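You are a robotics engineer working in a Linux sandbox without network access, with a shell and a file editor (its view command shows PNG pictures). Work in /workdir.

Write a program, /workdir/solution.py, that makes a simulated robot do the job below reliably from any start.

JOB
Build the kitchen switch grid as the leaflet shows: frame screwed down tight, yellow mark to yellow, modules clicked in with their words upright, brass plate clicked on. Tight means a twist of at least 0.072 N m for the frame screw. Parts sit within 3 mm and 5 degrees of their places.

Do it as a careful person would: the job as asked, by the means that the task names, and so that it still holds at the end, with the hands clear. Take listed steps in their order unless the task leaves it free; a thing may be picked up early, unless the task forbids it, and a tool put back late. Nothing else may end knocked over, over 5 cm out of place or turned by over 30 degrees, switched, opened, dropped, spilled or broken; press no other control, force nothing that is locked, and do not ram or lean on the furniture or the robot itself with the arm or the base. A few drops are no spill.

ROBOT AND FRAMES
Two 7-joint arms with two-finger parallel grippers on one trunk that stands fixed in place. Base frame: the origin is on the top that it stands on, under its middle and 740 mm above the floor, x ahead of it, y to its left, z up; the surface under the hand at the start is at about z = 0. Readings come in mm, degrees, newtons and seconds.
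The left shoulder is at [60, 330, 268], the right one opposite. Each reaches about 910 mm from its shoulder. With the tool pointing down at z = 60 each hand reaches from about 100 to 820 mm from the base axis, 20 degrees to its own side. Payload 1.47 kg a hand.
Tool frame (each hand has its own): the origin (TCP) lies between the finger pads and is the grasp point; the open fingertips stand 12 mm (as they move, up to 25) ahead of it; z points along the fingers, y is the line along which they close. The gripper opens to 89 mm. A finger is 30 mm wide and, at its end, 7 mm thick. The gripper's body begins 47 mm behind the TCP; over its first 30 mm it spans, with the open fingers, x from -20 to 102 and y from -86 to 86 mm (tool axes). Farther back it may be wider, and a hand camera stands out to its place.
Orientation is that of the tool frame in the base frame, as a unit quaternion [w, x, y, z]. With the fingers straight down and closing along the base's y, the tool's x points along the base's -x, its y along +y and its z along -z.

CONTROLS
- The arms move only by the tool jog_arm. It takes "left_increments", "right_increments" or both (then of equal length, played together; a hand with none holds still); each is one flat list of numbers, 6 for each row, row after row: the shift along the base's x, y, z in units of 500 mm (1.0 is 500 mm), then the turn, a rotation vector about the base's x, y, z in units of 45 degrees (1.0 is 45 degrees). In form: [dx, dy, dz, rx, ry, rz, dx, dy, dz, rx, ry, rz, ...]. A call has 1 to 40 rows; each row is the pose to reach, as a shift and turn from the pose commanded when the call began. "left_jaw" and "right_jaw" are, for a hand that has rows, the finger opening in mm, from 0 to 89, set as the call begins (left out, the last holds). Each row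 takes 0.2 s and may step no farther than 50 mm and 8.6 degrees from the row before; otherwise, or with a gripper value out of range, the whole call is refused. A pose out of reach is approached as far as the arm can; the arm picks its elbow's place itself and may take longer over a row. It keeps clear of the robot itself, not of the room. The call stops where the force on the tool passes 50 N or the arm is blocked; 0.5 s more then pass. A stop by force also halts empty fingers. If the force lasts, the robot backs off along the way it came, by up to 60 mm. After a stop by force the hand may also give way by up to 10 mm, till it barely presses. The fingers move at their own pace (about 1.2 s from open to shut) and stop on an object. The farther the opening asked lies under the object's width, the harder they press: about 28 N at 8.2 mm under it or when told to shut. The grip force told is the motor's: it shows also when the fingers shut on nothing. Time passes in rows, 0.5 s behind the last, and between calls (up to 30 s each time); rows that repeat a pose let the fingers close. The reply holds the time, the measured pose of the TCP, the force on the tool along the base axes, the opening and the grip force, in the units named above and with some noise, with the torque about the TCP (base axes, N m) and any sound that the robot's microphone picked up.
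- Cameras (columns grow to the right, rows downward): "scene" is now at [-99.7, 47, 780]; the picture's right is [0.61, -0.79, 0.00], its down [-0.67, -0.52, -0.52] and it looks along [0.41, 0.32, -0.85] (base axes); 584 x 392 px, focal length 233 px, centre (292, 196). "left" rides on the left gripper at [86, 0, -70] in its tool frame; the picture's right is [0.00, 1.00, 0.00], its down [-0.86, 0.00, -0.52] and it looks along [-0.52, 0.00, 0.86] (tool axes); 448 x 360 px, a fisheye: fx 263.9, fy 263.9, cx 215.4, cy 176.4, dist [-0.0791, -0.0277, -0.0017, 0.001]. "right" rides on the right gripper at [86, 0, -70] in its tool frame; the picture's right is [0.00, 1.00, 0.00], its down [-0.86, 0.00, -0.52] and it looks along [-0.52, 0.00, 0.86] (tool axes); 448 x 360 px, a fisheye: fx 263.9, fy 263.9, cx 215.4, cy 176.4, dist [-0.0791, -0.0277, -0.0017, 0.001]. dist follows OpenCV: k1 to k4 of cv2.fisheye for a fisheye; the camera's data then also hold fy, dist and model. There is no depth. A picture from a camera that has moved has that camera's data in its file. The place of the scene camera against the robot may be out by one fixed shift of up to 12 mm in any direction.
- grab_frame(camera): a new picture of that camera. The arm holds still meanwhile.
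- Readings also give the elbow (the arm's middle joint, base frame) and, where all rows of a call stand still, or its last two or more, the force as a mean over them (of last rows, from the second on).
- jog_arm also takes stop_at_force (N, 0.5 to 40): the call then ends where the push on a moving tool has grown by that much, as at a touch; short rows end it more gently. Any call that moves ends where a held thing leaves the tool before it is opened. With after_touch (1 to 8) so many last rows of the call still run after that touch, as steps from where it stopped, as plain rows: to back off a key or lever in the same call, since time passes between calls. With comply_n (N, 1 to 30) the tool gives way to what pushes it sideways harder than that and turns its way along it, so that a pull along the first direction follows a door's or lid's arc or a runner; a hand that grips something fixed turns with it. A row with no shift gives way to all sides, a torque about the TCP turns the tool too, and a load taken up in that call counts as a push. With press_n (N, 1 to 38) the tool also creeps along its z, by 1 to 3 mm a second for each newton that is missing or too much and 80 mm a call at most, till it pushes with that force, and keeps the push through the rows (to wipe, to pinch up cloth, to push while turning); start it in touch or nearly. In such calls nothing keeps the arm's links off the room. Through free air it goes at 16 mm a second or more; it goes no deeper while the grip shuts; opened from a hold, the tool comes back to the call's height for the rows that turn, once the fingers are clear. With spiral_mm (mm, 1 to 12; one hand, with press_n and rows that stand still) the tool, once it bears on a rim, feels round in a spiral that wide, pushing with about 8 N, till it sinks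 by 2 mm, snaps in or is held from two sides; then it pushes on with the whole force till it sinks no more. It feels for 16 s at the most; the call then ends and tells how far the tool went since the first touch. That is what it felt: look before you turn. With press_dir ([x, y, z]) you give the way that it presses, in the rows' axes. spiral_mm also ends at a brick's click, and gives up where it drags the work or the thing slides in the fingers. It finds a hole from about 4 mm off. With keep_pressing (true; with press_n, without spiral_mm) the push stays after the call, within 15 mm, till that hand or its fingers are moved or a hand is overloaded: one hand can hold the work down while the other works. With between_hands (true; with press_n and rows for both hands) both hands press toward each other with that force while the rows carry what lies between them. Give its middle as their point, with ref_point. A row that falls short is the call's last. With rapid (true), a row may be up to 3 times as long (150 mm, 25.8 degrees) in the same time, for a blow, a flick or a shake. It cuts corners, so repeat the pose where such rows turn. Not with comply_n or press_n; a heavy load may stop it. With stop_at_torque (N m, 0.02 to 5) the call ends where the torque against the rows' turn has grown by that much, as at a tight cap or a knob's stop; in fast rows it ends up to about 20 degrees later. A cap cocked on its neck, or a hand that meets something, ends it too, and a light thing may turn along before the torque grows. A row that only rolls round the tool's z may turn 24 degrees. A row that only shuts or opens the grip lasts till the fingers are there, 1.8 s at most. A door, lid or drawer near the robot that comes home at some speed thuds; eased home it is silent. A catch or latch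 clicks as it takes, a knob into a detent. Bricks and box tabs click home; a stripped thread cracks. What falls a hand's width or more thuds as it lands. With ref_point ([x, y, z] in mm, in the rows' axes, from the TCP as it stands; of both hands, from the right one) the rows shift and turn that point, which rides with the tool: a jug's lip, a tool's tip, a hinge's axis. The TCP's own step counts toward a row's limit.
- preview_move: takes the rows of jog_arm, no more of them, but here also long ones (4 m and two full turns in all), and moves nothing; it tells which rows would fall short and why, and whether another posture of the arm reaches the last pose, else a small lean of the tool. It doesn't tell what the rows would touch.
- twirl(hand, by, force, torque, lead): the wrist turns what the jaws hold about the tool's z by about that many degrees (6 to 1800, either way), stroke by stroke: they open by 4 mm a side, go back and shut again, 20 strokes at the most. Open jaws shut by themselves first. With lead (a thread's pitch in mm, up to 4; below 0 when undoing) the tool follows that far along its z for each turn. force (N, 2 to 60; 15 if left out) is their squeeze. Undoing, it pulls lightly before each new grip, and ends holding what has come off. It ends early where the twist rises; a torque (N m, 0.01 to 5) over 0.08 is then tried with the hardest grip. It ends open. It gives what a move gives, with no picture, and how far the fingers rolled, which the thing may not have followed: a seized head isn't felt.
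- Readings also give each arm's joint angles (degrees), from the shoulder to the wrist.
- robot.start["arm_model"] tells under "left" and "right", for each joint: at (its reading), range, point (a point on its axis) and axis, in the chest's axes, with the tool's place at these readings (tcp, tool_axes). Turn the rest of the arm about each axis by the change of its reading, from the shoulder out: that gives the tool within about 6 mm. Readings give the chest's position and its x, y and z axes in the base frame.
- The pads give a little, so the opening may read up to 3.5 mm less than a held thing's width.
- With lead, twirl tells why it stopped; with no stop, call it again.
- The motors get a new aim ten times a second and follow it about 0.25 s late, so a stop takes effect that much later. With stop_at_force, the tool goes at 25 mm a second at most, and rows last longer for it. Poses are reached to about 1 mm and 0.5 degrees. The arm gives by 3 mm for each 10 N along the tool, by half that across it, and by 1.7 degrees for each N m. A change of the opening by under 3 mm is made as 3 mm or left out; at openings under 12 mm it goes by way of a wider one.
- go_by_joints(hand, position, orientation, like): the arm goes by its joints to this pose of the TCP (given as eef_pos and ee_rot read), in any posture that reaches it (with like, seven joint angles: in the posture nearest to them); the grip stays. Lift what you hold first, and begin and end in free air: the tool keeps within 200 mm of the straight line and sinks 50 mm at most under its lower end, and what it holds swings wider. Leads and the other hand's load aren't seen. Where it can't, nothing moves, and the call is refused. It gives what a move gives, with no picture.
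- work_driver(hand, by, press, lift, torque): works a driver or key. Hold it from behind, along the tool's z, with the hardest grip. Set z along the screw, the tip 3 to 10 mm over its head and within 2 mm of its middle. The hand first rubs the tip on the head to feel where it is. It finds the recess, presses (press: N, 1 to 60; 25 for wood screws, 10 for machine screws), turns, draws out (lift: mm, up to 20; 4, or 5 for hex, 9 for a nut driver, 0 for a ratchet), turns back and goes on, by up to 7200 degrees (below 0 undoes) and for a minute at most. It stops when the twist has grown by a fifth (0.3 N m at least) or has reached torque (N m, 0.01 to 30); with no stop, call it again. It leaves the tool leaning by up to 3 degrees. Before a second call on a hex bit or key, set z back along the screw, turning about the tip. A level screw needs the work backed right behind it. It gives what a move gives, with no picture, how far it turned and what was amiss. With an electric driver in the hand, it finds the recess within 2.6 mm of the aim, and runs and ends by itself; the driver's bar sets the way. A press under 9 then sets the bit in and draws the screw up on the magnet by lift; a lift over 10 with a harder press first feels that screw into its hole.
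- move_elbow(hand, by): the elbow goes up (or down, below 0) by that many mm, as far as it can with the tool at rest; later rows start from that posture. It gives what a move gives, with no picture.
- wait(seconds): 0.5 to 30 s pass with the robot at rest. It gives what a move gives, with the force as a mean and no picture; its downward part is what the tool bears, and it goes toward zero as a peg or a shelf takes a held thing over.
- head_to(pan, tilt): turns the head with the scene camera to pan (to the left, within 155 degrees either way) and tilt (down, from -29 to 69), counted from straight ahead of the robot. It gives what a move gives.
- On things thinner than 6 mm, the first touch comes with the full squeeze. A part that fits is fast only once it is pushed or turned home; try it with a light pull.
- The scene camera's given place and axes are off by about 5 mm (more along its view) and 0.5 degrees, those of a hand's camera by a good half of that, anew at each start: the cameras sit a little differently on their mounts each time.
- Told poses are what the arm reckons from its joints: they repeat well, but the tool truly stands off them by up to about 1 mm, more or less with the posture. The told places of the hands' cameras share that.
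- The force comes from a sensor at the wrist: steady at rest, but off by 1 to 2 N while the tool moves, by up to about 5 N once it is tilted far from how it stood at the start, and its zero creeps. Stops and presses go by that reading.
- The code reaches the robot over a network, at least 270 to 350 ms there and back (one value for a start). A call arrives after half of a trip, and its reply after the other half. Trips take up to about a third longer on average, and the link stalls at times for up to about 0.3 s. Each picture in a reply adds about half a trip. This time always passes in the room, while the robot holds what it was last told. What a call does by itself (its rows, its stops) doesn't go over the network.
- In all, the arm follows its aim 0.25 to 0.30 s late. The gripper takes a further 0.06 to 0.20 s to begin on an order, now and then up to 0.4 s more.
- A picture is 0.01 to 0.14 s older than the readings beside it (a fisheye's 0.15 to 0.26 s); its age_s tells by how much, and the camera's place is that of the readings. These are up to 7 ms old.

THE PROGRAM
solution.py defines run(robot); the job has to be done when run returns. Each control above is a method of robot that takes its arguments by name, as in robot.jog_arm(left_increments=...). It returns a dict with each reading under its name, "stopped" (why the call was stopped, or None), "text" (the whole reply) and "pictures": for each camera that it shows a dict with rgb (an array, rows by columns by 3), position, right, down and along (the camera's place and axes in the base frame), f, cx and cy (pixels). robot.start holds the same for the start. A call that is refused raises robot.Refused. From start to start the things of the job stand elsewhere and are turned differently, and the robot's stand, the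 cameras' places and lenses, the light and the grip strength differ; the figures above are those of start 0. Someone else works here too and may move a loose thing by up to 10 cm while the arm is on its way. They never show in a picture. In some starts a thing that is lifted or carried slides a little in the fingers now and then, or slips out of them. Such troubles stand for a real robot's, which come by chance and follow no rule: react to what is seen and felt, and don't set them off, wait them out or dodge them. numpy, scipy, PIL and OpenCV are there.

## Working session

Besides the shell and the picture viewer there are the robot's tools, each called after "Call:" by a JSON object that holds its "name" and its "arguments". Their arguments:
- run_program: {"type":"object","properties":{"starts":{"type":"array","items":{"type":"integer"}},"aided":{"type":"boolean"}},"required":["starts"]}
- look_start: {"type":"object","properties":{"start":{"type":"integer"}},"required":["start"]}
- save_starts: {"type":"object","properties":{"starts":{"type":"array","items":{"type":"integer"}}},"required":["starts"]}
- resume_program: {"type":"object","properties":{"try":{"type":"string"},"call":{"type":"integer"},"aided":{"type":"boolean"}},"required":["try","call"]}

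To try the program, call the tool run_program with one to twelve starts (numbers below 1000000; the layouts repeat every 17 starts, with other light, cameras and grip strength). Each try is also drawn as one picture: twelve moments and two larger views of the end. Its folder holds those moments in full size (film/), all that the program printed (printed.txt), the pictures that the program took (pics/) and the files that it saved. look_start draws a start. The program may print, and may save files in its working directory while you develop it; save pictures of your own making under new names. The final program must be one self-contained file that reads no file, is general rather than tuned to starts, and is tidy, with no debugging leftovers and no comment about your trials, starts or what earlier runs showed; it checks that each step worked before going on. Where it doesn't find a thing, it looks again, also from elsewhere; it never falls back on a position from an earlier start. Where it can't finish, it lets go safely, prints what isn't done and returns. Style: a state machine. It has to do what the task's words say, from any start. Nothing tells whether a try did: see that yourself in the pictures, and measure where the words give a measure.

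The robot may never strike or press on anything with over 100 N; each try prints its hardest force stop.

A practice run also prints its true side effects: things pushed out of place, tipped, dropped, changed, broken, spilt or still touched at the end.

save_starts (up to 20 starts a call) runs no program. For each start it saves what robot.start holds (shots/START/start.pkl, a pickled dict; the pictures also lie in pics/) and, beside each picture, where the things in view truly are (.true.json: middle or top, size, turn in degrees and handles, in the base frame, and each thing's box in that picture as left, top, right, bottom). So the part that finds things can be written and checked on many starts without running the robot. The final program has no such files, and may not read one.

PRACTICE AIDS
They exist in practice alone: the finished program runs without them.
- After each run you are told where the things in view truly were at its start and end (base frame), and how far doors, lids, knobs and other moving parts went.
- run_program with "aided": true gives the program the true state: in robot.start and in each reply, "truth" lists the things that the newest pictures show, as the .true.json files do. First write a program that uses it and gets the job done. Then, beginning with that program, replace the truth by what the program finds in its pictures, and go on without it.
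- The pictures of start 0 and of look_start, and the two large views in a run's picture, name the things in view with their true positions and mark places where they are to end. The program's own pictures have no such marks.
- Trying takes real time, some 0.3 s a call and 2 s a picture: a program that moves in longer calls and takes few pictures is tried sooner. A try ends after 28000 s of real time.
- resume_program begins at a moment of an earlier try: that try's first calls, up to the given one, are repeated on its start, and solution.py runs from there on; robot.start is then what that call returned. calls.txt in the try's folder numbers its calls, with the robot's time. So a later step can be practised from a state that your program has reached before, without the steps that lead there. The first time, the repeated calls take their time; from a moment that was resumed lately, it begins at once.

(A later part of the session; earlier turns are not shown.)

Call:
{"name": "run_program", "arguments": {"starts": [1,2,4,5,8,13], "aided": true}}

```text
start 1: the program ran to its end; ended at 1246 s after 409 calls; force stops 2, the hardest at 58 N; side effects: none; picture: runs/027_start1/film.png
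truly, at the start (base frame, mm): grid frame middle [241.0, 287.0, 28.0], turned -120.0 degrees; frame screw middle [501.0, 34.0, 3.0], turned -77.0 degrees; frame screw middle [517.0, -137.0, 3.0], turned 74.0 degrees; oven switch middle [350.0, -153.0, 13.0], turned 166.0 degrees; hob switch middle [193.0, -143.0, 13.0], turned 61.0 degrees; fridge switch middle [274.0, -203.0, 13.0], turned 59.0 degrees; neon indicator middle [124.0, -232.0, 13.0], turned -4.0 degrees; fuse module middle [146.0, 70.0, 12.0], turned 107.0 degrees; fuse module middle [163.0, 138.0, 12.0], turned -167.0 degrees; brass cover plate middle [505.0, 286.0, 27.0], turned -80.0 degrees; batten rest middle [505.0, 286.0, 11.0], turned -80.0 degrees; screw block middle [415.0, -165.0, 10.0], turned -90.0 degrees; batten rest middle [241.0, 287.0, 11.0], turned -120.0 degrees; leaflet middle [655.0, -104.0, 133.0], turned -91.0 degrees; cross screwdriver middle [266.0, -390.0, 15.0], turned 17.0 degrees
truly, at the end (base frame, mm): grid frame middle [340.0, 50.0, 56.0], turned -90.0 degrees; oven switch middle [371.0, 81.0, 59.0], turned -90.0 degrees; hob switch middle [371.0, 50.0, 59.0], turned -90.0 degrees; fridge switch middle [371.0, 19.0, 59.0], turned 91.0 degrees; neon indicator middle [124.0, -232.0, 13.0], turned -4.0 degrees; fuse module middle [146.0, 70.0, 12.0], turned 107.0 degrees; fuse module middle [163.0, 138.0, 12.0], turned -167.0 degrees; brass cover plate middle [505.0, 286.0, 27.0], turned -80.0 degrees; cross screwdriver middle [263.0, -389.0, 15.0], turned 15.0 degrees; batten rest middle [241.0, 287.0, 11.0], turned -120.0 degrees; batten rest middle [505.0, 286.0, 11.0], turned -80.0 degrees; screw block middle [415.0, -165.0, 10.0], turned -90.0 degrees; masking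 tape middle [690.0, 630.0, 13.0], turned -90.0 degrees
solution.py:1489: RuntimeWarning: invalid value encountered in arccos
  if np.degrees(np.arccos(-goal[2, 2])) > 20:
HAND_OVER: the fingers close to 16.8 mm on the right screw
HAND_OVER: the hands cannot pass the right screw
FIT: the left screw does not come tight
PICK: the left hand falls short by 5 mm
PICK: the left hand falls short by 5 mm
PICK: the fingers land on something at the neon
PICK: the left hand falls short by 5 mm
PICK: the fingers land on something at the neon
Not done: neon not fitted, middle fuse not fitted, right fuse not fitted, brass plate not fitted
sim 1246.3 calls 409

start 2: the program ran to its end; ended at 456 s after 165 calls; force stops 0; side effects: none; picture: runs/027_start2/film.png
truly, at the start (base frame, mm): grid frame middle [300.0, 282.0, 28.0], turned -114.0 degrees; frame screw middle [303.0, -154.0, 3.0], turned 179.0 degrees; frame screw middle [389.0, 153.0, 3.0], turned -94.0 degrees; oven switch middle [213.0, -13.0, 13.0], turned -20.0 degrees; hob switch middle [498.0, -16.0, 13.0], turned 71.0 degrees; fridge switch middle [346.0, -225.0, 13.0], turned 94.0 degrees; neon indicator middle [218.0, -300.0, 13.0], turned -73.0 degrees; fuse module middle [198.0, -93.0, 12.0], turned 7.0 degrees; fuse module middle [479.0, -83.0, 12.0], turned -50.0 degrees; brass cover plate middle [527.0, 239.0, 27.0], turned -80.0 degrees; screw block middle [415.0, -215.0, 10.0], turned -90.0 degrees; batten rest middle [300.0, 282.0, 11.0], turned -114.0 degrees; leaflet middle [647.0, -139.0, 133.0], turned -92.0 degrees; batten rest middle [527.0, 239.0, 11.0], turned -80.0 degrees; cross screwdriver middle [345.0, -422.0, 15.0], turned -35.0 degrees
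truly, at the end (base frame, mm): grid frame middle [340.0, 0.0, 56.0], turned -90.0 degrees; frame screw middle [340.0, 56.0, 56.0], turned -31.0 degrees; frame screw middle [202.0, 173.0, 3.0], turned -62.0 degrees; oven switch middle [213.0, -13.0, 13.0], turned -20.0 degrees; hob switch middle [498.0, -16.0, 13.0], turned 71.0 degrees; fridge switch middle [346.0, -225.0, 13.0], turned 94.0 degrees; neon indicator middle [218.0, -300.0, 13.0], turned -73.0 degrees; fuse module middle [198.0, -93.0, 12.0], turned 7.0 degrees; fuse module middle [479.0, -83.0, 12.0], turned -50.0 degrees; brass cover plate middle [527.0, 239.0, 27.0], turned -80.0 degrees; batten rest middle [300.0, 282.0, 11.0], turned -114.0 degrees; batten rest middle [527.0, 239.0, 11.0], turned -80.0 degrees
solution.py:1489: RuntimeWarning: invalid value encountered in arccos
  if np.degrees(np.arccos(-goal[2, 2])) > 20:
HAND_OVER: the right screw has slid in the fingers
HAND_OVER: the right arm was stopped on its way: stopped (right hand): the held thing left the tool; the commanded pose is now the measured one
PICK: the fingers close to 0.0 mm on the right screw
PICK: the right screw is not where it was
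solution.py:1863: RuntimeWarning: invalid value encountered in arccos
  _say('   grip', h, g.use, g.width, g.opening, 'lean', round(float(np.degrees(np.arccos(-T[2, 2])))), _r(thing.last)); return h, g
self.hands.pick(self.thing)
    ~~~~~~~~~~~~~~~^^^^^^^^^^^^
  File "solution.py", line 1387, in pick
    hand, grip = self.hover(thing)
                 ~~~~~~~~~~^^^^^^^
  File "solution.py", line 1863, in _hover
    _say('   grip', h, g.use, g.width, g.opening, 'lean', round(float(np.degrees(np.arccos(-T[2, 2])))), _r(thing.last)); return h, g
                                                          ~~~~~^^^^^^^^^^^^^^^^^^^^^^^^^^^^^^^^^^^^^^^^
ValueError: cannot convert float NaN to integer

Not done: right screw not fitted, oven switch not fitted, hob switch not fitted, fridge switch not fitted, neon not fitted, middle fuse not fitted, right fuse not fitted, brass plate not fitted, left screw not tight, right screw not tight
sim 455.6 calls 163

start 4: the program ran to its end; ended at 170 s after 69 calls; force stops 0; side effects: none; picture: runs/027_start4/film.png
truly, at the start (base frame, mm): grid frame middle [189.0, 181.0, 28.0], turned -119.0 degrees; frame screw middle [217.0, -218.0, 3.0], turned 123.0 degrees; frame screw middle [478.0, -253.0, 3.0], turned -82.0 degrees; oven switch middle [205.0, -380.0, 13.0], turned -44.0 degrees; hob switch middle [211.0, -295.0, 13.0], turned 102.0 degrees; fridge switch middle [321.0, -303.0, 13.0], turned 70.0 degrees; neon indicator middle [480.0, -137.0, 13.0], turned -56.0 degrees; fuse module middle [344.0, -232.0, 12.0], turned 89.0 degrees; fuse module middle [213.0, -21.0, 12.0], turned 137.0 degrees; brass cover plate middle [489.0, 228.0, 27.0], turned -79.0 degrees; leaflet middle [625.0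, -170.0, 133.0], turned -92.0 degrees; batten rest middle [489.0, 228.0, 11.0], turned -79.0 degrees; screw block middle [415.0, -265.0, 10.0], turned -90.0 degrees; cross screwdriver middle [383.0, -470.0, 15.0], turned -29.0 degrees; batten rest middle [189.0, 181.0, 11.0], turned -119.0 degrees
truly, at the end (base frame, mm): grid frame middle [340.0, -50.0, 56.0], turned -90.0 degrees; frame screw middle [478.0, -253.0, 3.0], turned -82.0 degrees; oven switch middle [205.0, -380.0, 13.0], turned -44.0 degrees; hob switch middle [211.0, -295.0, 13.0], turned 102.0 degrees; fridge switch middle [321.0, -303.0, 13.0], turned 70.0 degrees; neon indicator middle [480.0, -137.0, 13.0], turned -56.0 degrees; fuse module middle [344.0, -232.0, 12.0], turned 89.0 degrees; fuse module middle [213.0, -21.0, 12.0], turned 137.0 degrees; brass cover plate middle [489.0, 228.0, 27.0], turned -79.0 degrees; screw block middle [415.0, -265.0, 10.0], turned -90.0 degrees; cross screwdriver middle [383.0, -470.0, 15.0], turned -29.0 degrees; leaflet middle [625.0, -170.0, 133.0], turned -92.0 degrees; batten rest middle [189.0, 181.0, 11.0], turned -119.0 degrees
solution.py:1489: RuntimeWarning: invalid value encountered in arccos
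  if np.degrees(np.arccos(-goal[2, 2])) > 20:
solution.py:1863: RuntimeWarning: invalid value encountered in arccos
  _say('   grip', h, g.use, g.width, g.opening, 'lean', round(float(np.degrees(np.arccos(-T[2, 2])))), _r(thing.last)); return h, g
self.hands.pick(self.thing)
    ~~~~~~~~~~~~~~~^^^^^^^^^^^^
  File "solution.py", line 1387, in pick
    hand, grip = self.hover(thing)
                 ~~~~~~~~~~^^^^^^^
  File "solution.py", line 1863, in _hover
    _say('   grip', h, g.use, g.width, g.opening, 'lean', round(float(np.degrees(np.arccos(-T[2, 2])))), _r(thing.last)); return h, g
                                                          ~~~~~^^^^^^^^^^^^^^^^^^^^^^^^^^^^^^^^^^^^^^^^
ValueError: cannot convert float NaN to integer

Not done: left screw not fitted, right screw not fitted, oven switch not fitted, hob switch not fitted, fridge switch not fitted, neon not fitted, middle fuse not fitted, right fuse not fitted, brass plate not fitted, left screw not tight, right screw not tight
sim 170.2 calls 69

start 5: the program ran to its end; ended at 1536 s after 579 calls; force stops 0; side effects: none; picture: runs/027_start5/film.png
truly, at the start (base frame, mm): grid frame middle [253.0, 316.0, 28.0], turned -113.0 degrees; frame screw middle [349.0, -263.0, 3.0], turned -51.0 degrees; oven switch middle [493.0, -20.0, 13.0], turned -158.0 degrees; hob switch middle [132.0, 109.0, 13.0], turned 146.0 degrees; fridge switch middle [279.0, -246.0, 13.0], turned 176.0 degrees; neon indicator middle [103.0, -35.0, 13.0], turned -170.0 degrees; fuse module middle [170.0, -18.0, 12.0], turned -80.0 degrees; fuse module middle [497.0, -173.0, 12.0], turned -17.0 degrees; brass cover plate middle [460.0, 328.0, 27.0], turned -87.0 degrees; screw block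 middle [415.0, -165.0, 10.0], turned -90.0 degrees; batten rest middle [460.0, 328.0, 11.0], turned -87.0 degrees; batten rest middle [253.0, 316.0, 11.0], turned -113.0 degrees; cross screwdriver middle [370.0, -345.0, 15.0], turned -13.0 degrees; leaflet middle [648.0, -137.0, 133.0], turned -88.0 degrees
truly, at the end (base frame, mm): grid frame middle [340.0, 49.0, 56.0], turned -90.0 degrees; frame screw middle [340.0, 106.0, 54.0], turned 66.0 degrees; frame screw middle [340.0, -6.0, 54.0], turned 2.0 degrees; oven switch middle [371.0, 81.0, 59.0], turned -90.0 degrees; hob switch middle [371.0, 50.0, 60.0], turned -90.0 degrees; fridge switch middle [372.0, 19.0, 59.0], turned -90.0 degrees; neon indicator middle [309.0, 80.0, 59.0], turned 90.0 degrees; fuse module middle [310.0, 49.0, 58.0], turned 90.0 degrees; fuse module middle [310.0, 18.0, 58.0], turned 90.0 degrees; brass cover plate middle [340.0, 49.0, 67.0], turned -90.0 degrees; cross screwdriver middle [370.0, -344.0, 15.0], turned -13.0 degrees; batten rest middle [460.0, 328.0, 11.0], turned -87.0 degrees; batten rest middle [253.0, 316.0, 11.0], turned -113.0 degrees; screw block middle [415.0, -165.0, 10.0], turned -90.0 degrees; masking tape middle [690.0, 630.0, 13.0], turned -90.0 degrees
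solution.py:1489: RuntimeWarning: invalid value encountered in arccos
  if np.degrees(np.arccos(-goal[2, 2])) > 20:
HAND_OVER: the left screw has slid in the fingers
HAND_OVER: the fingers meet something at the left screw
HAND_OVER: the hands cannot pass the left screw
HAND_OVER: the fingers close to 14.8 mm on the left screw
FIT: the right screw does not come tight
PICK: the fingers close to 0.0 mm on the oven switch
PICK: the oven switch is not where it was
The switch grid is built.
sim 1535.5 calls 578

start 8: the program ran to its end; ended at 262 s after 118 calls; force stops 0; side effects: none; picture: runs/027_start8/film.png
truly, at the start (base frame, mm): grid frame middle [768.0, 67.0, 28.0], turned -159.0 degrees; frame screw middle [305.0, -46.0, 3.0], turned 89.0 degrees; frame screw middle [322.0, 63.0, 3.0], turned -89.0 degrees; oven switch middle [282.0, 177.0, 13.0], turned 171.0 degrees; hob switch middle [389.0, -184.0, 13.0], turned -93.0 degrees; fridge switch middle [406.0, 136.0, 13.0], turned 97.0 degrees; neon indicator middle [231.0, -147.0, 13.0], turned -141.0 degrees; fuse module middle [603.0, 87.0, 12.0], turned -15.0 degrees; fuse module middle [506.0, 130.0, 12.0], turned -163.0 degrees; brass cover plate middle [820.0, -203.0, 27.0], turned 179.0 degrees; leaflet middle [458.0, -350.0, 133.0], turned -176.0 degrees; screw block middle [335.0, -115.0, 10.0], turned 180.0 degrees; cross screwdriver middle [127.0, 1.0, 15.0], turned -108.0 degrees
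truly, at the end (base frame, mm): grid frame middle [550.0, -40.0, 56.0], turned 180.0 degrees; frame screw middle [240.0, -16.0, 3.0], turned -97.0 degrees; frame screw middle [322.0, 63.0, 3.0], turned -89.0 degrees; oven switch middle [282.0, 177.0, 13.0], turned 171.0 degrees; hob switch middle [389.0, -184.0, 13.0], turned -93.0 degrees; fridge switch middle [406.0, 136.0, 13.0], turned 97.0 degrees; neon indicator middle [231.0, -147.0, 13.0], turned -141.0 degrees; fuse module middle [603.0, 87.0, 12.0], turned -15.0 degrees; fuse module middle [506.0, 130.0, 12.0], turned -163.0 degrees; brass cover plate middle [820.0, -203.0, 27.0], turned 179.0 degrees; leaflet middle [458.0, -350.0, 133.0], turned -176.0 degrees; screw block middle [335.0, -115.0, 10.0], turned 180.0 degrees
PICK: the fingers land on something at the left screw
HAND_OVER: the fingers meet something at the left screw
HAND_OVER: the fingers close to 0.0 mm on the left screw
HAND_OVER: the left screw has slid in the fingers
PICK: the left screw is not where it was
Not done: left screw not fitted, right screw not fitted, oven switch not fitted, hob switch not fitted, fridge switch not fitted, neon not fitted, middle fuse not fitted, right fuse not fitted, brass plate not fitted, left screw not tight, right screw not tight
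sim 261.5 calls 118

start 13: the program ran to its end; ended at 226 s after 99 calls; force stops 0; side effects: none; picture: runs/027_start13/film.png
truly, at the start (base frame, mm): grid frame middle [255.0, 188.0, 28.0], turned -58.0 degrees; frame screw middle [180.0, -137.0, 3.0], turned -117.0 degrees; oven switch middle [502.0, -292.0, 13.0], turned -147.0 degrees; hob switch middle [481.0, -132.0, 13.0], turned -132.0 degrees; fridge switch middle [248.0, -303.0, 13.0], turned 124.0 degrees; neon indicator middle [321.0, -318.0, 13.0], turned -8.0 degrees; fuse module middle [308.0, -195.0, 12.0], turned 107.0 degrees; fuse module middle [68.0, -175.0, 12.0], turned -79.0 degrees; brass cover plate middle [536.0, 106.0, 27.0], turned -91.0 degrees; cross screwdriver middle [313.0, -475.0, 15.0], turned 7.0 degrees; screw block middle [415.0, -265.0, 10.0], turned -90.0 degrees; batten rest middle [255.0, 188.0, 11.0], turned -58.0 degrees; batten rest middle [536.0, 106.0, 11.0], turned -91.0 degrees; leaflet middle [660.0, -199.0, 133.0], turned -92.0 degrees
truly, at the end (base frame, mm): grid frame middle [340.0, -50.0, 56.0], turned -90.0 degrees; frame screw middle [165.0, -74.0, 3.0], turned 119.0 degrees; frame screw middle [464.0, -221.0, 3.0], turned 7.0 degrees; oven switch middle [502.0, -292.0, 13.0], turned -147.0 degrees; hob switch middle [481.0, -132.0, 13.0], turned -132.0 degrees; fridge switch middle [248.0, -303.0, 13.0], turned 124.0 degrees; neon indicator middle [321.0, -318.0, 13.0], turned -8.0 degrees; fuse module middle [308.0, -195.0, 12.0], turned 107.0 degrees; fuse module middle [68.0, -175.0, 12.0], turned -79.0 degrees; brass cover plate middle [536.0, 106.0, 27.0], turned -91.0 degrees; cross screwdriver middle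 [313.0, -475.0, 15.0], turned 7.0 degrees; batten rest middle [255.0, 188.0, 11.0], turned -58.0 degrees; screw block middle [415.0, -265.0, 10.0], turned -90.0 degrees; batten rest middle [536.0, 106.0, 11.0], turned -91.0 degrees
solution.py:1489: RuntimeWarning: invalid value encountered in arccos
  if np.degrees(np.arccos(-goal[2, 2])) > 20:
HAND_OVER: the left screw has slid in the fingers
PICK: the left screw is not where it was
solution.py:1863: RuntimeWarning: invalid value encountered in arccos
  _say('   grip', h, g.use, g.width, g.opening, 'lean', round(float(np.degrees(np.arccos(-T[2, 2])))), _r(thing.last)); return h, g
self.hands.pick(self.thing)
    ~~~~~~~~~~~~~~~^^^^^^^^^^^^
  File "solution.py", line 1387, in pick
    hand, grip = self.hover(thing)
                 ~~~~~~~~~~^^^^^^^
  File "solution.py", line 1863, in _hover
    _say('   grip', h, g.use, g.width, g.opening, 'lean', round(float(np.degrees(np.arccos(-T[2, 2])))), _r(thing.last)); return h, g
                                                          ~~~~~^^^^^^^^^^^^^^^^^^^^^^^^^^^^^^^^^^^^^^^^
ValueError: cannot convert float NaN to integer

Not done: left screw not fitted, right screw not fitted, oven switch not fitted, hob switch not fitted, fridge switch not fitted, neon not fitted, middle fuse not fitted, right fuse not fitted, brass plate not fitted, left screw not tight, right screw not tight
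sim 225.3 calls 99
```

```bash
cd /workdir/runs; sed -n '/== pick_frame/,/== pick_screwdriver/p' 027_start1/log.txt | cut -c1-250 | sed 's/the commanded pose is now the measured one//; s/the force on the tool changed by as much as.*/FORCE/' | head -150
```

```text
== pick_frame call 48 cpu 22
  49 t120 go_by r {} [267.4, 271.7, 124.8] F [0.0, -0.2, -0.1] Tz 0.0 w 88.8  
  50 t122 jog_a r {'right_jaw': 50.0, 'd': [0.0, 0.0, 0.0, 0.0, 0.0, 0.0]} [267.5, 271.6, 125.0] F [-0.1, -0.1, -0.1] Tz 0.0 w 49.9  right joints allow a turn about the tool's z of: [280.0, -110.0]
   grip right fit 40 50 lean 0 [240.6, 286.8, 34.5]
  51 snap right
   settle 0.71 rest 0 [1.1, -1.0, -0.8] 60
  52 t124 jog_a r {'d': [1.2, -1.2, -50.8, -0.2, 0.1, -0.1]} [268.4, 270.2, 74.1] F [0.1, -0.2, -0.2] Tz 0.0 w 49.9  right joints allow a turn about the tool's z of: [280.0, -110.0]
  53 t128 jog_a r {'stop_at_force': 3.0, 'd': [0.0, -0.0, -25.0, 0.0, 0.0, 0.0]} [268.3, 269.7, 49.1] F [-0.2, -0.1, 0.3] Tz 0.0 w 49.9  right joints allow a turn about the tool's z of: [280.0, -120.0]
  54 t130 jog_a r {'right_jaw': 0.0, 'd': [0.0, 0.0, 0.0, 0.0, 0.0, 0.0]} [268.3, 269.9, 49.5] F [-0.1, -0.4, 0.1] Tz 0.01 w 40.0  right joints allow a turn about the tool's z of: [280.0, -120.0]
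  55 t132 jog_a r {'d': [-0.0, 0.0, 70.0, 0.0, 0.0, 0.0]} [268.9, 270.1, 118.7] F [-0.3, -0.4, -1.1] Tz 0.0 w 40.0  right joints allow a turn about the tool's z of: [280.0, -110.0]
== fit_frame call 55 cpu 22
  56 t134 go_by r {} [370.9, 49.3, 131.3] F [0.0, -0.1, -0.8] Tz 0.0 w 40.0  
  57 t135 jog_a r {'d': [-0.5, 0.5, -28.8, 0.1, -0.0, 0.1]} [370.1, 50.2, 102.7] F [0.3, 0.2, -1.0] Tz -0.01 w 40.0  right joints allow a turn about the tool's z of: [340.0, -50.0]
  58 snap right
  59 t137 jog_a l {'left_jaw': 89.0, 'd': [0.0, 0.0, 0.0, 0.0, 0.0, 0.0]} [364.5, 505.0, 295.0] F [-0.2, -0.2, -0.3] Tz 0.01 w 88.8  left joints allow a turn about the tool's z of: [120.0, -310.0]
  60 t142 go_by l {} [298.2, 140.8, 187.9] F [0.0, -0.2, -0.2] Tz 0.02 w 88.8  
  61 snap left
   held vs nominal [0.5, -0.0, 0.8, -0.2, -0.4, 0.1] change [-0.1, -0.3, -1.0, 0.4, 0.2, -0.1] offs [[0.7, -1.0, -0.1, 0.0], [-0.1, 0.1, -0.2, -0.01]] like [0.66, 0.71]
  62 t144 jog_a r {'d': [1.2, -0.9, -5.3, -0.2, 0.4, 0.1]} [371.3, 49.7, 97.5] F [0.0, -0.1, -0.9] Tz -0.01 w 40.0  right joints allow a turn about the tool's z of: [340.0, -50.0]
  63 t147 jog_a r {'stop_at_force': 3, 'd': [0.0, 0.0, -24.0, 0.0, 0.0, 0.0]} [371.4, 50.2, 85.6] F [0.4, -0.5, 0.5] Tz -0.03 w 40.0 stopped in row 10 (right hand): FORCE
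  64 t154 jog_a r {'press_n': 6, 'spiral_mm': 3, 'press_dir': [0, 0, -1], 'd': [0.0, 0.0, 0.0, 0.0, 0.0, 0.0]} [371.9, 48.6, 77.8] F [0.0, -0.3, 2.0] Tz 0.02 w 40.0 stopped in row 3 (right hand): it sank and bears again, or is held from two sides; th
  65 t156 jog_a r {'right_jaw': 50.0, 'd': [0.0, 0.0, 0.0, 0.0, 0.0, 0.0]} [372.1, 48.6, 77.9] F [0.4, -0.2, 0.1] Tz 0.0 w 49.6  right joints allow a turn about the tool's z of: [340.0, -50.0]
  66 t158 jog_a r {'d': [0.6, 2.0, 110.1, -0.0, -0.1, 0.0]} [373.4, 50.5, 188.3] F [0.2, -0.2, -0.2] Tz 0.0 w 49.6  right joints allow a turn about the tool's z of: [300.0, -50.0]
  67 snap right
== pick_leftscrew call 67 cpu 23
  68 t163 go_by r {} [364.5, -504.5, 295.5] F [0.0, -0.3, 0.1] Tz 0.0 w 49.6  
  69 t168 go_by l {} [492.5, 27.0, 99.2] F [-0.2, -0.1, 0.0] Tz 0.01 w 88.8  
  70 t171 jog_a l {'left_jaw': 16.0, 'd': [0.0, 0.0, 0.0, 0.0, 0.0, 0.0]} [492.5, 27.1, 99.1] F [-0.1, -0.1, 0.0] Tz 0.01 w 16.1  left joints allow a turn about the tool's z of: [70.0, -320.0]
   grip left pass 4 16 lean 0 [501.7, 34.6, 3.7]
  71 snap left
   settle 0.25 rest 0 [-0.1, 1.3, 0.1] 35
  72 t173 jog_a l {'d': [-1.2, 1.7, -50.1, 0.1, 0.0, -0.6]} [491.3, 29.1, 48.6] F [-0.2, 0.0, -0.2] Tz 0.01 w 16.1  left joints allow a turn about the tool's z of: [100.0, -320.0]
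  73 t179 jog_a l {'stop_at_force': 2, 'd': [0.0, 0.0, -28.0, 0.0, 0.0, 0.0]} [491.3, 28.5, 24.7] F [-0.1, -0.3, 0.4] Tz 0.02 w 16.1 stopped in row 27 (left hand): FORCE
  74 t180 jog_a l {'d': [0.0, 0.0, 0.4, 0.0, 0.0, 0.0]} [491.3, 28.5, 24.7] F [0.0, -0.2, 0.2] Tz 0.01 w 16.1  left joints allow a turn about the tool's z of: [100.0, -320.0]
  75 t182 jog_a l {'left_jaw': 0.0, 'd': [0.0, 0.0, 0.0, 0.0, 0.0, 0.0]} [491.3, 28.5, 24.7] F [-0.1, -0.3, 0.2] Tz 0.01 w 4.0  left joints allow a turn about the tool's z of: [100.0, -320.0]
  76 t185 jog_a l {'d': [-0.0, 0.2, 69.0, 0.1, -0.1, -0.1]} [491.1, 28.4, 94.6] F [0.0, -0.1, 0.0] Tz 0.0 w 4.0  left joints allow a turn about the tool's z of: [70.0, -320.0]
== hand_over_leftscrew call 76 cpu 23
  77 t188 jog_a r {'right_jaw': 22.0, 'd': [0.0, 0.0, 0.0, 0.0, 0.0, 0.0]} [363.2, -505.0, 295.2] F [0.1, -0.4, -0.4] Tz 0.0 w 21.6  right joints allow a turn about the tool's z of: [360.0, -50.0]
  78 t193 go_by l {} [280.8, 21.3, 142.4] F [-0.3, -0.1, -0.1] Tz 0.04 w 4.0  
  79 t195 go_by r {} [279.6, -70.6, 213.2] F [-0.4, 0.2, 0.9] Tz -0.04 w 21.6  
  80 snap left
  81 snap right
   held vs nominal [-0.4, -0.1, 0.8, 0.0, 0.2, 0.0] change [0.9, -0.1, 0.2, 0.0, 0.2, -0.0] offs [[0.0, -0.0, -0.0, -0.0], [-0.7, -0.3, -0.1, 0.0]] like [0.15, 0.29]
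  82 t198 jog_a r {'d': [0.8, 5.3, -7.8, 0.1, 0.2, 0.1]} [280.3, -66.2, 205.2] F [-0.8, 0.4, 0.8] Tz -0.07 w 21.6  right joints allow a turn about the tool's z of: [280.0, -170.0]
  83 t202 jog_a r {'stop_at_force': 4, 'd': [-0.1, 43.2, -48.5, -0.0, -0.0, -0.0]} [280.6, -22.0, 157.1] F [-0.5, 0.4, 0.6] Tz -0.05 w 21.6  right joints allow a turn about the tool's z of: [280.0, -70.0]
  84 t204 jog_a r {'right_jaw': 0.0, 'd': [0.0, 0.0, 0.0, -0.0, -0.0, -0.0]} [280.9, -22.1, 157.1] F [1.8, 0.2, 0.9] Tz -0.08 w 8.8  right joints allow a turn about the tool's z of: [280.0, -70.0]
  85 t206 jog_a l {'left_jaw': 16.0, 'd': [0.0, 0.0, 0.0, 0.0, 0.0, 0.0]} [280.4, 21.3, 142.3] F [-0.2, -0.2, 0.2] Tz 0.03 w 16.1  left joints allow a turn about the tool's z of: [350.0, -100.0]
  86 t208 jog_a l {'d': [-0.5, 49.7, 56.1, 0.0, 0.0, 0.3]} [280.0, 70.5, 198.2] F [0.1, -0.3, 0.0] Tz 0.01 w 16.1  left joints allow a turn about the tool's z of: [340.0, -100.0]
== fit_leftscrew call 86 cpu 24
  87 t210 go_by l {} [364.0, 505.5, 295.5] F [-0.2, -0.1, -0.4] Tz 0.0 w 16.1  
  88 t214 go_by r {} [340.8, 104.6, 146.0] F [-0.1, -0.8, 0.3] Tz 0.0 w 8.8  
  89 t215 jog_a r {'d': [-0.1, 0.0, -28.6, 0.2, -0.0, 0.1]} [340.5, 104.5, 117.5] F [-0.4, -0.5, 0.0] Tz 0.0 w 8.8  right joints allow a turn about the tool's z of: [210.0, -180.0]
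  90 snap right
  91 t218 jog_a l {'left_jaw': 89.0, 'd': [0.0, 0.0, 0.0, 0.0, 0.0, 0.0]} [364.2, 505.1, 295.2] F [-0.1, 0.0, -0.3] Tz 0.01 w 88.8  left joints allow a turn about the tool's z of: [330.0, -130.0]
  92 t224 go_by l {} [289.8, 215.0, 237.3] F [-0.2, 0.1, -0.1] Tz 0.01 w 88.8  
  93 t225 go_by l {} [254.5, 154.2, 188.6] F [-0.3, -0.1, 0.0] Tz 0.02 w 88.8  
  94 snap left
   held vs nominal [-1.3, 0.1, 0.3, -0.0, -0.0, -0.0] change [1.3, 0.1, -0.3, 0.0, -0.0, 0.0] offs [[0.3, -0.4, 1.1, -0.01], [0.1, 0.3, 0.3, -0.04]] like [0.48, 0.44]
  95 t227 jog_a r {'d': [0.9, 0.8, -4.6, -0.0, -0.0, -0.0]} [341.3, 105.6, 113.6] F [-0.2, -0.3, -0.1] Tz 0.01 w 8.8  right joints allow a turn about the tool's z of: [210.0, -180.0]
  96 t230 jog_a r {'stop_at_force': 3, 'd': [0.0, 0.0, -31.0, -0.0, 0.0, 0.0]} [341.7, 105.9, 104.3] F [0.1, -0.2, 0.7] Tz 0.01 w 8.8 stopped in row 8 (right hand): FORCE
  97 t235 jog_a r {'press_n': 3, 'spiral_mm': 3, 'press_dir': [0, 0, -1], 'd': [0.0, 0.0, 0.0, 0.0, 0.0, 0.0]} [342.4, 105.7, 91.8] F [-0.6, -0.3, 0.6] Tz 0.01 w 8.8 stopped in row 3 (right hand): it sank and bears again, or is held from two sides; t
  98 t236 jog_a r {'right_jaw': 15.0, 'd': [0.0, 0.0, 0.0, 0.0, 0.0, 0.0]} [342.4, 105.7, 91.8] F [-0.5, -0.3, -0.1] Tz 0.01 w 14.8  right joints allow a turn about the tool's z of: [210.0, -210.0]
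  99 t238 jog_a r {'d': [-1.4, -1.5, 0.9, 0.2, -0.0, 0.1]} [340.8, 104.1, 92.9] F [-0.4, -0.1, 0.0] Tz 0.01 w 14.8  right joints allow a turn about the tool's z of: [210.0, -210.0]
  100 t262 twirl r {'by': 900, 'force': 15, 'lead': 0.7} [340.5, 104.1, 92.8] F [-0.3, -0.1, 0.5] Tz 0.01 w 14.8 it turns too hard, or the strokes slip, at about 0.02 N m fingers rolled: 194.0 strokes: 4
  101 t264 jog_a r {'d': [-0.2, 0.0, 40.0, 0.0, 0.0, 0.0]} [340.2, 104.4, 133.0] F [-0.2, -0.3, 0.6] Tz 0.0 w 14.8  right joints allow a turn about the tool's z of: [170.0, -200.0]
== pick_rightscrew call 101 cpu 24
  102 t268 go_by r {} [509.6, -128.1, 98.8] F [-0.3, 0.0, 0.4] Tz 0.0 w 14.8  
  103 t269 jog_a r {'right_jaw': 16.0, 'd': [0.0, 0.0, 0.0, 0.0, 0.0, 0.0]} [509.5, -127.7, 98.8] F [-0.5, -0.2, 0.4] Tz 0.01 w 14.8  right joints allow a turn about the tool's z of: [320.0, -70.0]
   grip right pass 4 16 lean 0 [518.0, -137.0, 3.7]
  104 snap right
   settle 0.28 rest 0 [0.2, -1.8, 0.1] -44
  105 t271 jog_a r {'d': [-0.4, -2.0, -49.7, -0.1, -0.1, 3.7]} [508.6, -129.8, 49.3] F [0.1, -0.2, 0.3] Tz 0.01 w 14.8  right joints allow a turn about the tool's z of: [330.0, -100.0]
  106 t278 jog_a r {'stop_at_force': 2, 'd': [0.0, -0.0, -28.0, 0.0, 0.0, 0.0]} [509.0, -130.0, 23.9] F [-0.5, -0.2, 0.9] Tz 0.01 w 14.8 stopped in row 27 (right hand): FORCE
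  107 t279 jog_a r {'d': [0.0, 0.0, 0.4, 0.0, 0.0, 0.0]} [509.0, -130.0, 23.9] F [-0.6, -0.1, 0.6] Tz 0.01 w 14.8  right joints allow a turn about the tool's z of: [330.0, -100.0]
  108 t281 jog_a r {'right_jaw': 0.0, 'd': [0.0, 0.0, 0.0, 0.0, 0.0, 0.0]} [509.0, -130.0, 23.8] F [-0.5, -0.2, 0.6] Tz 0.01 w 4.0  right joints allow a turn about the tool's z of: [330.0, -100.0]
  109 t283 jog_a r {'d': [0.2, -0.1, 69.8, 0.1, -0.1, -0.4]} [509.1, -129.8, 94.6] F [-0.2, -0.1, 0.0] Tz 0.01 w 4.0  right joints allow a turn about the tool's z of: [330.0, -70.0]
== hand_over_rightscrew call 109 cpu 25
  110 t286 jog_a l {'left_jaw': 22.0, 'd': [0.0, 0.0, 0.0, 0.0, 0.0, 0.0]} [254.8, 154.5, 188.7] F [-0.2, -0.2, -0.3] Tz 0.03 w 22.3  left joints allow a turn about the tool's z of: [60.0, -330.0]
  111 t291 go_by r {} [279.3, -20.6, 142.6] F [-0.6, 0.5, 0.9] Tz -0.05 w 4.0  
  112 t295 go_by l {} [279.6, 70.6, 213.7] F [-0.1, -0.3, -0.2] Tz 0.03 w 22.3  
  113 snap right
  114 snap left
   held vs nominal [2.6, 0.1, 8.0, 0.0, -20.6, -0.0] change [0.6, 0.1, 3.0, -0.0, -20.6, -0.0] offs [[-0.0, 0.0, -0.0, -0.0], [-0.6, -0.0, -0.0, 0.0]] like [0.02, 0.39]
  115 t298 jog_a l {'d': [-0.7, -30.5, 10.9, 20.7, 0.1, 0.5]} [279.5, 40.4, 224.0] F [-0.3, -0.3, -0.2] Tz 0.03 w 22.3  left joints allow a turn about the tool's z of: [180.0, -270.0]
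  116 t302 jog_a l {'stop_at_force': 4, 'd': [-0.0, -23.3, -60.7, 0.0, -0.0, -0.0]} [278.5, 17.0, 164.5] F [-0.1, -0.3, -0.2] Tz 0.01 w 22.3  left joints allow a turn about the tool's z of: [180.0, -260.0]
  117 t308 jog_a l {'left_jaw': 0.0, 'd': [0.0, 0.0, 0.0, 0.0, -0.0, -0.0]} [278.9, 17.3, 163.5] F [0.4, -0.3, -0.5] Tz 0.03 w 16.8  left joints allow a turn about the tool's z of: [180.0, -260.0]
  118 t310 jog_a l {'left_jaw': 22.0, 'd': [0.0, 0.0, 0.0, 0.0, -0.0, -0.0]} [278.9, 17.3, 163.4] F [0.0, -0.4, -0.3] Tz 0.01 w 22.3  left joints allow a turn about the tool's z of: [180.0, -260.0]
  119 t312 jog_a l {'d': [-0.4, 27.2, 69.6, 0.0, -0.2, 0.4]} [278.7, 44.7, 233.1] F [-0.1, -0.2, -0.3] Tz 0.02 w 22.3  left joints allow a turn about the tool's z of: [180.0, -270.0]
!! TROUBLE Trouble the fingers close to 16.8 mm on the right screw
== recover_rightscrew call 119 cpu 26
  120 t313 wait r {'seconds': 0.5} [279.6, -20.7, 142.7] F [-0.5, 0.3, 1.1] Tz -0.05 w 4.0  
== hand_over_rightscrew call 120 cpu 26
!! TROUBLE Askew the hands cannot pass the right screw
== recover_rightscrew call 120 cpu 26
  121 t315 wait r {'seconds': 0.5} [279.6, -20.7, 142.7] F [-0.5, 0.3, 1.2] Tz -0.05 w 4.0  
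== shift_rightscrew call 121 cpu 26
  122 t318 go_by l {} [363.5, 504.3, 294.8] F [-0.2, -0.3, -0.5] Tz 0.0 w 22.3  
  123 t324 go_by r {} [372.3, 225.2, 98.0] F [-0.2, -0.3, 0.2] Tz -0.01 w 4.0  
  124 t325 jog_a r {'d': [-15.8, -0.4, -52.4, 0.2, -0.1, 0.0]} [356.6, 224.4, 45.0] F [-0.1, -0.2, 0.2] Tz 0.0 w 4.0  right joints allow a turn about the tool's z of: [320.0, -70.0]
  125 t329 jog_a r {'stop_at_force': 2.5, 'd': [0.0, 0.0, -21.0, 0.0, -0.0, 0.0]} [356.6, 224.0, 27.6] F [-0.2, -0.3, 1.0] Tz 0.0 w 4.0 stopped in row 14 (right hand): FORCE
  126 t331 jog_a r {'right_jaw': 16.0, 'd': [0.0, 0.0, 0.0, 0.0, 0.0, 0.0]} [356.6, 224.0, 27.6] F [0.0, -0.3, 0.6] Tz -0.01 w 16.1  right joints allow a turn about the tool's z of: [320.0, -70.0]
  127 t334 jog_a r {'d': [26.4, -0.5, 70.2, 0.0, 0.0, 0.0]} [382.9, 223.9, 97.5] F [-0.1, 0.0, 0.2] Tz 0.0 w 16.1  right joints allow a turn about the tool's z of: [320.0, -50.0]
== pick_rightscrew call 127 cpu 26
  128 t338 go_by r {} [312.1, -85.7, 325.6] F [-0.2, -0.1, 0.3] Tz 0.01 w 16.1  
  129 t340 go_by r {} [363.9, -505.4, 295.2] F [0.2, 0.5, 0.2] Tz 0.01 w 16.1  
  130 t344 go_by l {} [351.3, 225.2, 99.5] F [-0.4, -0.1, -0.4] Tz 0.01 w 22.3  
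  131 t346 jog_a l {'left_jaw': 16.0, 'd': [0.0, 0.0, 0.0, 0.0, 0.0, 0.0]} [351.2, 225.3, 99.2] F [-0.5, -0.3, -0.4] Tz 0.01 w 16.3  left joints allow a turn about the tool's z of: [240.0, -200.0]
   grip left pass 4 16 lean 0 [363.8, 224.9, 3.8]
  132 snap left
   settle 0.37 rest 0 [-4.0, 0.4, -0.0] 1
  133 t348 jog_a l {'d': [-4.0, -0.1, -0.4, 0.1, 0.3, 0.9]} [347.6, 224.6, 99.4] F [0.0, -0.3, -0.1] Tz 0.0 w 16.3  left joints allow a turn about the tool's z of: [240.0, -200.0]
  134 t349 jog_a l {'d': [0.0, 0.0, -50.0, 0.0, 0.0, 0.0]} [347.6, 225.2, 48.4] F [-0.5, -0.4, 0.1] Tz 0.01 w 16.3  left joints allow a turn about the tool's z of: [200.0, -160.0]
  135 t355 jog_a l {'stop_at_force': 2, 'd': [0.0, 0.0, -28.0, 0.0, 0.0, 0.0]} [347.6, 224.5, 24.7] F [-0.3, -0.5, -0.1] Tz 0.01 w 16.3 stopped in row 26 (left hand): FORCE
  136 t356 jog_a l {'d': [0.0, 0.0, 0.4, 0.0, 0.0, 0.0]} [347.7, 224.5, 24.7] F [-0.2, -0.4, 0.0] Tz 0.01 w 16.3  left joints allow a turn about the tool's z of: [200.0, -150.0]
  137 t358 jog_a l {'left_jaw': 0.0, 'd': [0.0, 0.0, 0.0, 0.0, 0.0, 0.0]} [347.7, 224.5, 24.7] F [-0.2, -0.4, -0.1] Tz 0.01 w 4.0  left joints allow a turn about the tool's z of: [200.0, -150.0]
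  138 t360 jog_a l {'d': [-0.3, 0.6, 69.0, -0.3, -0.3, -0.1]} [347.3, 225.4, 94.2] F [-0.3, 0.0, 0.2] Tz 0.01 w 4.0  left joints allow a turn about the tool's z of: [240.0, -200.0]
== hand_over_rightscrew call 138 cpu 27
  139 t362 jog_a r {'right_jaw': 22.0, 'd': [0.0, 0.0, 0.0, 0.0, 0.0, 0.0]} [364.1, -504.9, 295.3] F [0.0, 0.0, 0.5] Tz 0.01 w 22.1  right joints allow a turn about the tool's z of: [360.0, -50.0]
  140 t366 go_by l {} [280.7, 21.3, 142.7] F [-0.1, -0.1, -0.5] Tz 0.01 w 4.0  
  141 t371 go_by r {} [280.2, -70.6, 213.7] F [-0.4, 0.6, 0.9] Tz -0.03 w 22.1  
  142 snap left
  143 snap right
   held vs nominal [0.2, 0.0, 0.1, -0.0, 0.1, 0.0] change [0.1, -0.0, 0.3, 0.0, -0.1, -0.0] offs [[0.0, -0.0, -0.0, -0.0], [-0.5, 0.0, -0.0, 0.0]] like [0.23, 0.64]
  144 t374 jog_a r {'d': [0.1, 6.8, -7.0, -0.2, -0.2, 0.2]} [280.5, -63.9, 206.5] F [-0.8, 0.5, 0.9] Tz -0.06 w 22.1  right joints allow a turn about the tool's z of: [90.0, -350.0]
  145 t378 jog_a r {'stop_at_force': 4, 'd': [-0.1, 42.9, -48.8, -0.0, -0.0, -0.0]} [279.7, -20.0, 157.3] F [-0.8, 0.5, 1.0] Tz -0.07 w 22.1  right joints allow a turn about the tool's z of: [100.0, -350.0]
  146 t380 jog_a r {'right_jaw': 0.0, 'd': [0.0, 0.0, 0.0, -0.0, -0.0, -0.0]} [280.1, -20.1, 157.5] F [0.7, 0.4, 1.4] Tz -0.11 w 8.8  right joints allow a turn about the tool's z of: [100.0, -350.0]
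  147 t382 jog_a l {'left_jaw': 16.0, 'd': [0.0, 0.0, 0.0, 0.0, 0.0, 0.0]} [280.7, 21.7, 142.6] F [0.8, 1.2, -0.9] Tz 0.01 w 16.1  left joints allow a turn about the tool's z of: [170.0, -280.0]
  148 t384 jog_a l {'d': [-0.1, 50.1, 56.1, 0.1, 0.0, -0.2]} [280.3, 71.5, 199.0] F [0.0, -0.3, -0.3] Tz 0.01 w 16.1  left joints allow a turn about the tool's z of: [160.0, -280.0]
== fit_rightscrew call 148 cpu 27
  149 t387 go_by l {} [364.5, 504.1, 295.4] F [-0.2, -0.2, -0.3] Tz 0.0 w 16.1  
  150 t390 go_by r {} [340.8, -6.6, 146.7] F [-0.7, -0.1, 0.6] Tz 0.01 w 8.8  
  151 t392 jog_a r {'d': [-0.5, -0.8, -29.3, 0.0, -0.0, -0.1]} [339.6, -7.4, 117.0] F [-0.5, 0.1, 0.5] Tz 0.01 w 8.8  right joints allow a turn about the tool's z of: [180.0, -160.0]
  152 snap right
  153 t396 jog_a l {'left_jaw': 89.0, 'd': [0.0, 0.0, 0.0, 0.0, 0.0, 0.0]} [364.0, 505.4, 295.3] F [-0.1, -0.3, -0.4] Tz 0.01 w 88.3  left joints allow a turn about the tool's z of: [90.0, -340.0]
  154 t398 go_by l {} [288.7, 103.5, 237.0] F [-0.2, -0.2, -0.4] Tz 0.02 w 88.3  
  155 t400 go_by l {} [253.9, 42.7, 187.8] F [-0.2, -0.2, -0.2] Tz 0.02 w 88.3  
  156 snap left
   held vs nominal [-0.1, -0.1, 0.2, 0.1, 0.3, 0.0] change [-0.0, 0.1, -0.2, 0.1, -0.3, -0.0] offs [[-0.1, 0.1, 0.4, 0.28], [-0.4, 1.7, 0.7, 0.29]] like [0.53, 0.59]
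  157 t402 jog_a r {'d': [0.0, 0.1, -5.4, -0.3, 0.1, 0.3]} [340.0, -7.2, 111.6] F [0.1, -0.1, 0.4] Tz 0.01 w 8.8  right joints allow a turn about the tool's z of: [180.0, -160.0]
  158 t406 jog_a r {'stop_at_force': 3, 'd': [0.0, 0.0, -31.0, 0.0, -0.0, 0.0]} [339.4, -7.8, 88.5] F [-0.1, 0.1, 0.8] Tz 0.01 w 8.8 stopped in row 18 (right hand): FORCE
  159 t408 jog_a r {'right_jaw': 15.0, 'd': [0.0, 0.0, 0.0, 0.0, 0.0, 0.0]} [339.4, -7.8, 88.4] F [-0.1, 0.0, 0.6] Tz 0.01 w 14.8  right joints allow a turn about the tool's z of: [180.0, -160.0]
  160 t409 jog_a r {'d': [0.8, 0.5, 1.0, 0.1, -0.1, 0.2]} [340.6, -7.5, 89.5] F [-0.4, -0.4, 0.5] Tz 0.01 w 14.8  right joints allow a turn about the tool's z of: [180.0, -160.0]
  161 t468 twirl r {'by': 900, 'force': 15, 'lead': 0.7} [339.8, -6.9, 86.9] F [-0.3, -0.1, 0.4] Tz 0.01 w 14.4  fingers rolled: 900.0 strokes: 7
  162 t529 twirl r {'by': 900, 'force': 15, 'lead': 0.7} [339.2, -8.0, 90.1] F [0.0, -0.4, 0.2] Tz 0.01 w 14.8 it turns too hard, or the strokes slip, at about 0.11 N m fingers rolled: 771.0 strokes: 7
  163 t530 jog_a r {'d': [-0.2, 0.2, 40.0, 0.0, 0.0, 0.0]} [339.1, -7.6, 129.9] F [-0.1, 0.0, 0.0] Tz 0.01 w 14.8  right joints allow a turn about the tool's z of: [120.0, -220.0]
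== pick_screwdriver call 163 cpu 28
```

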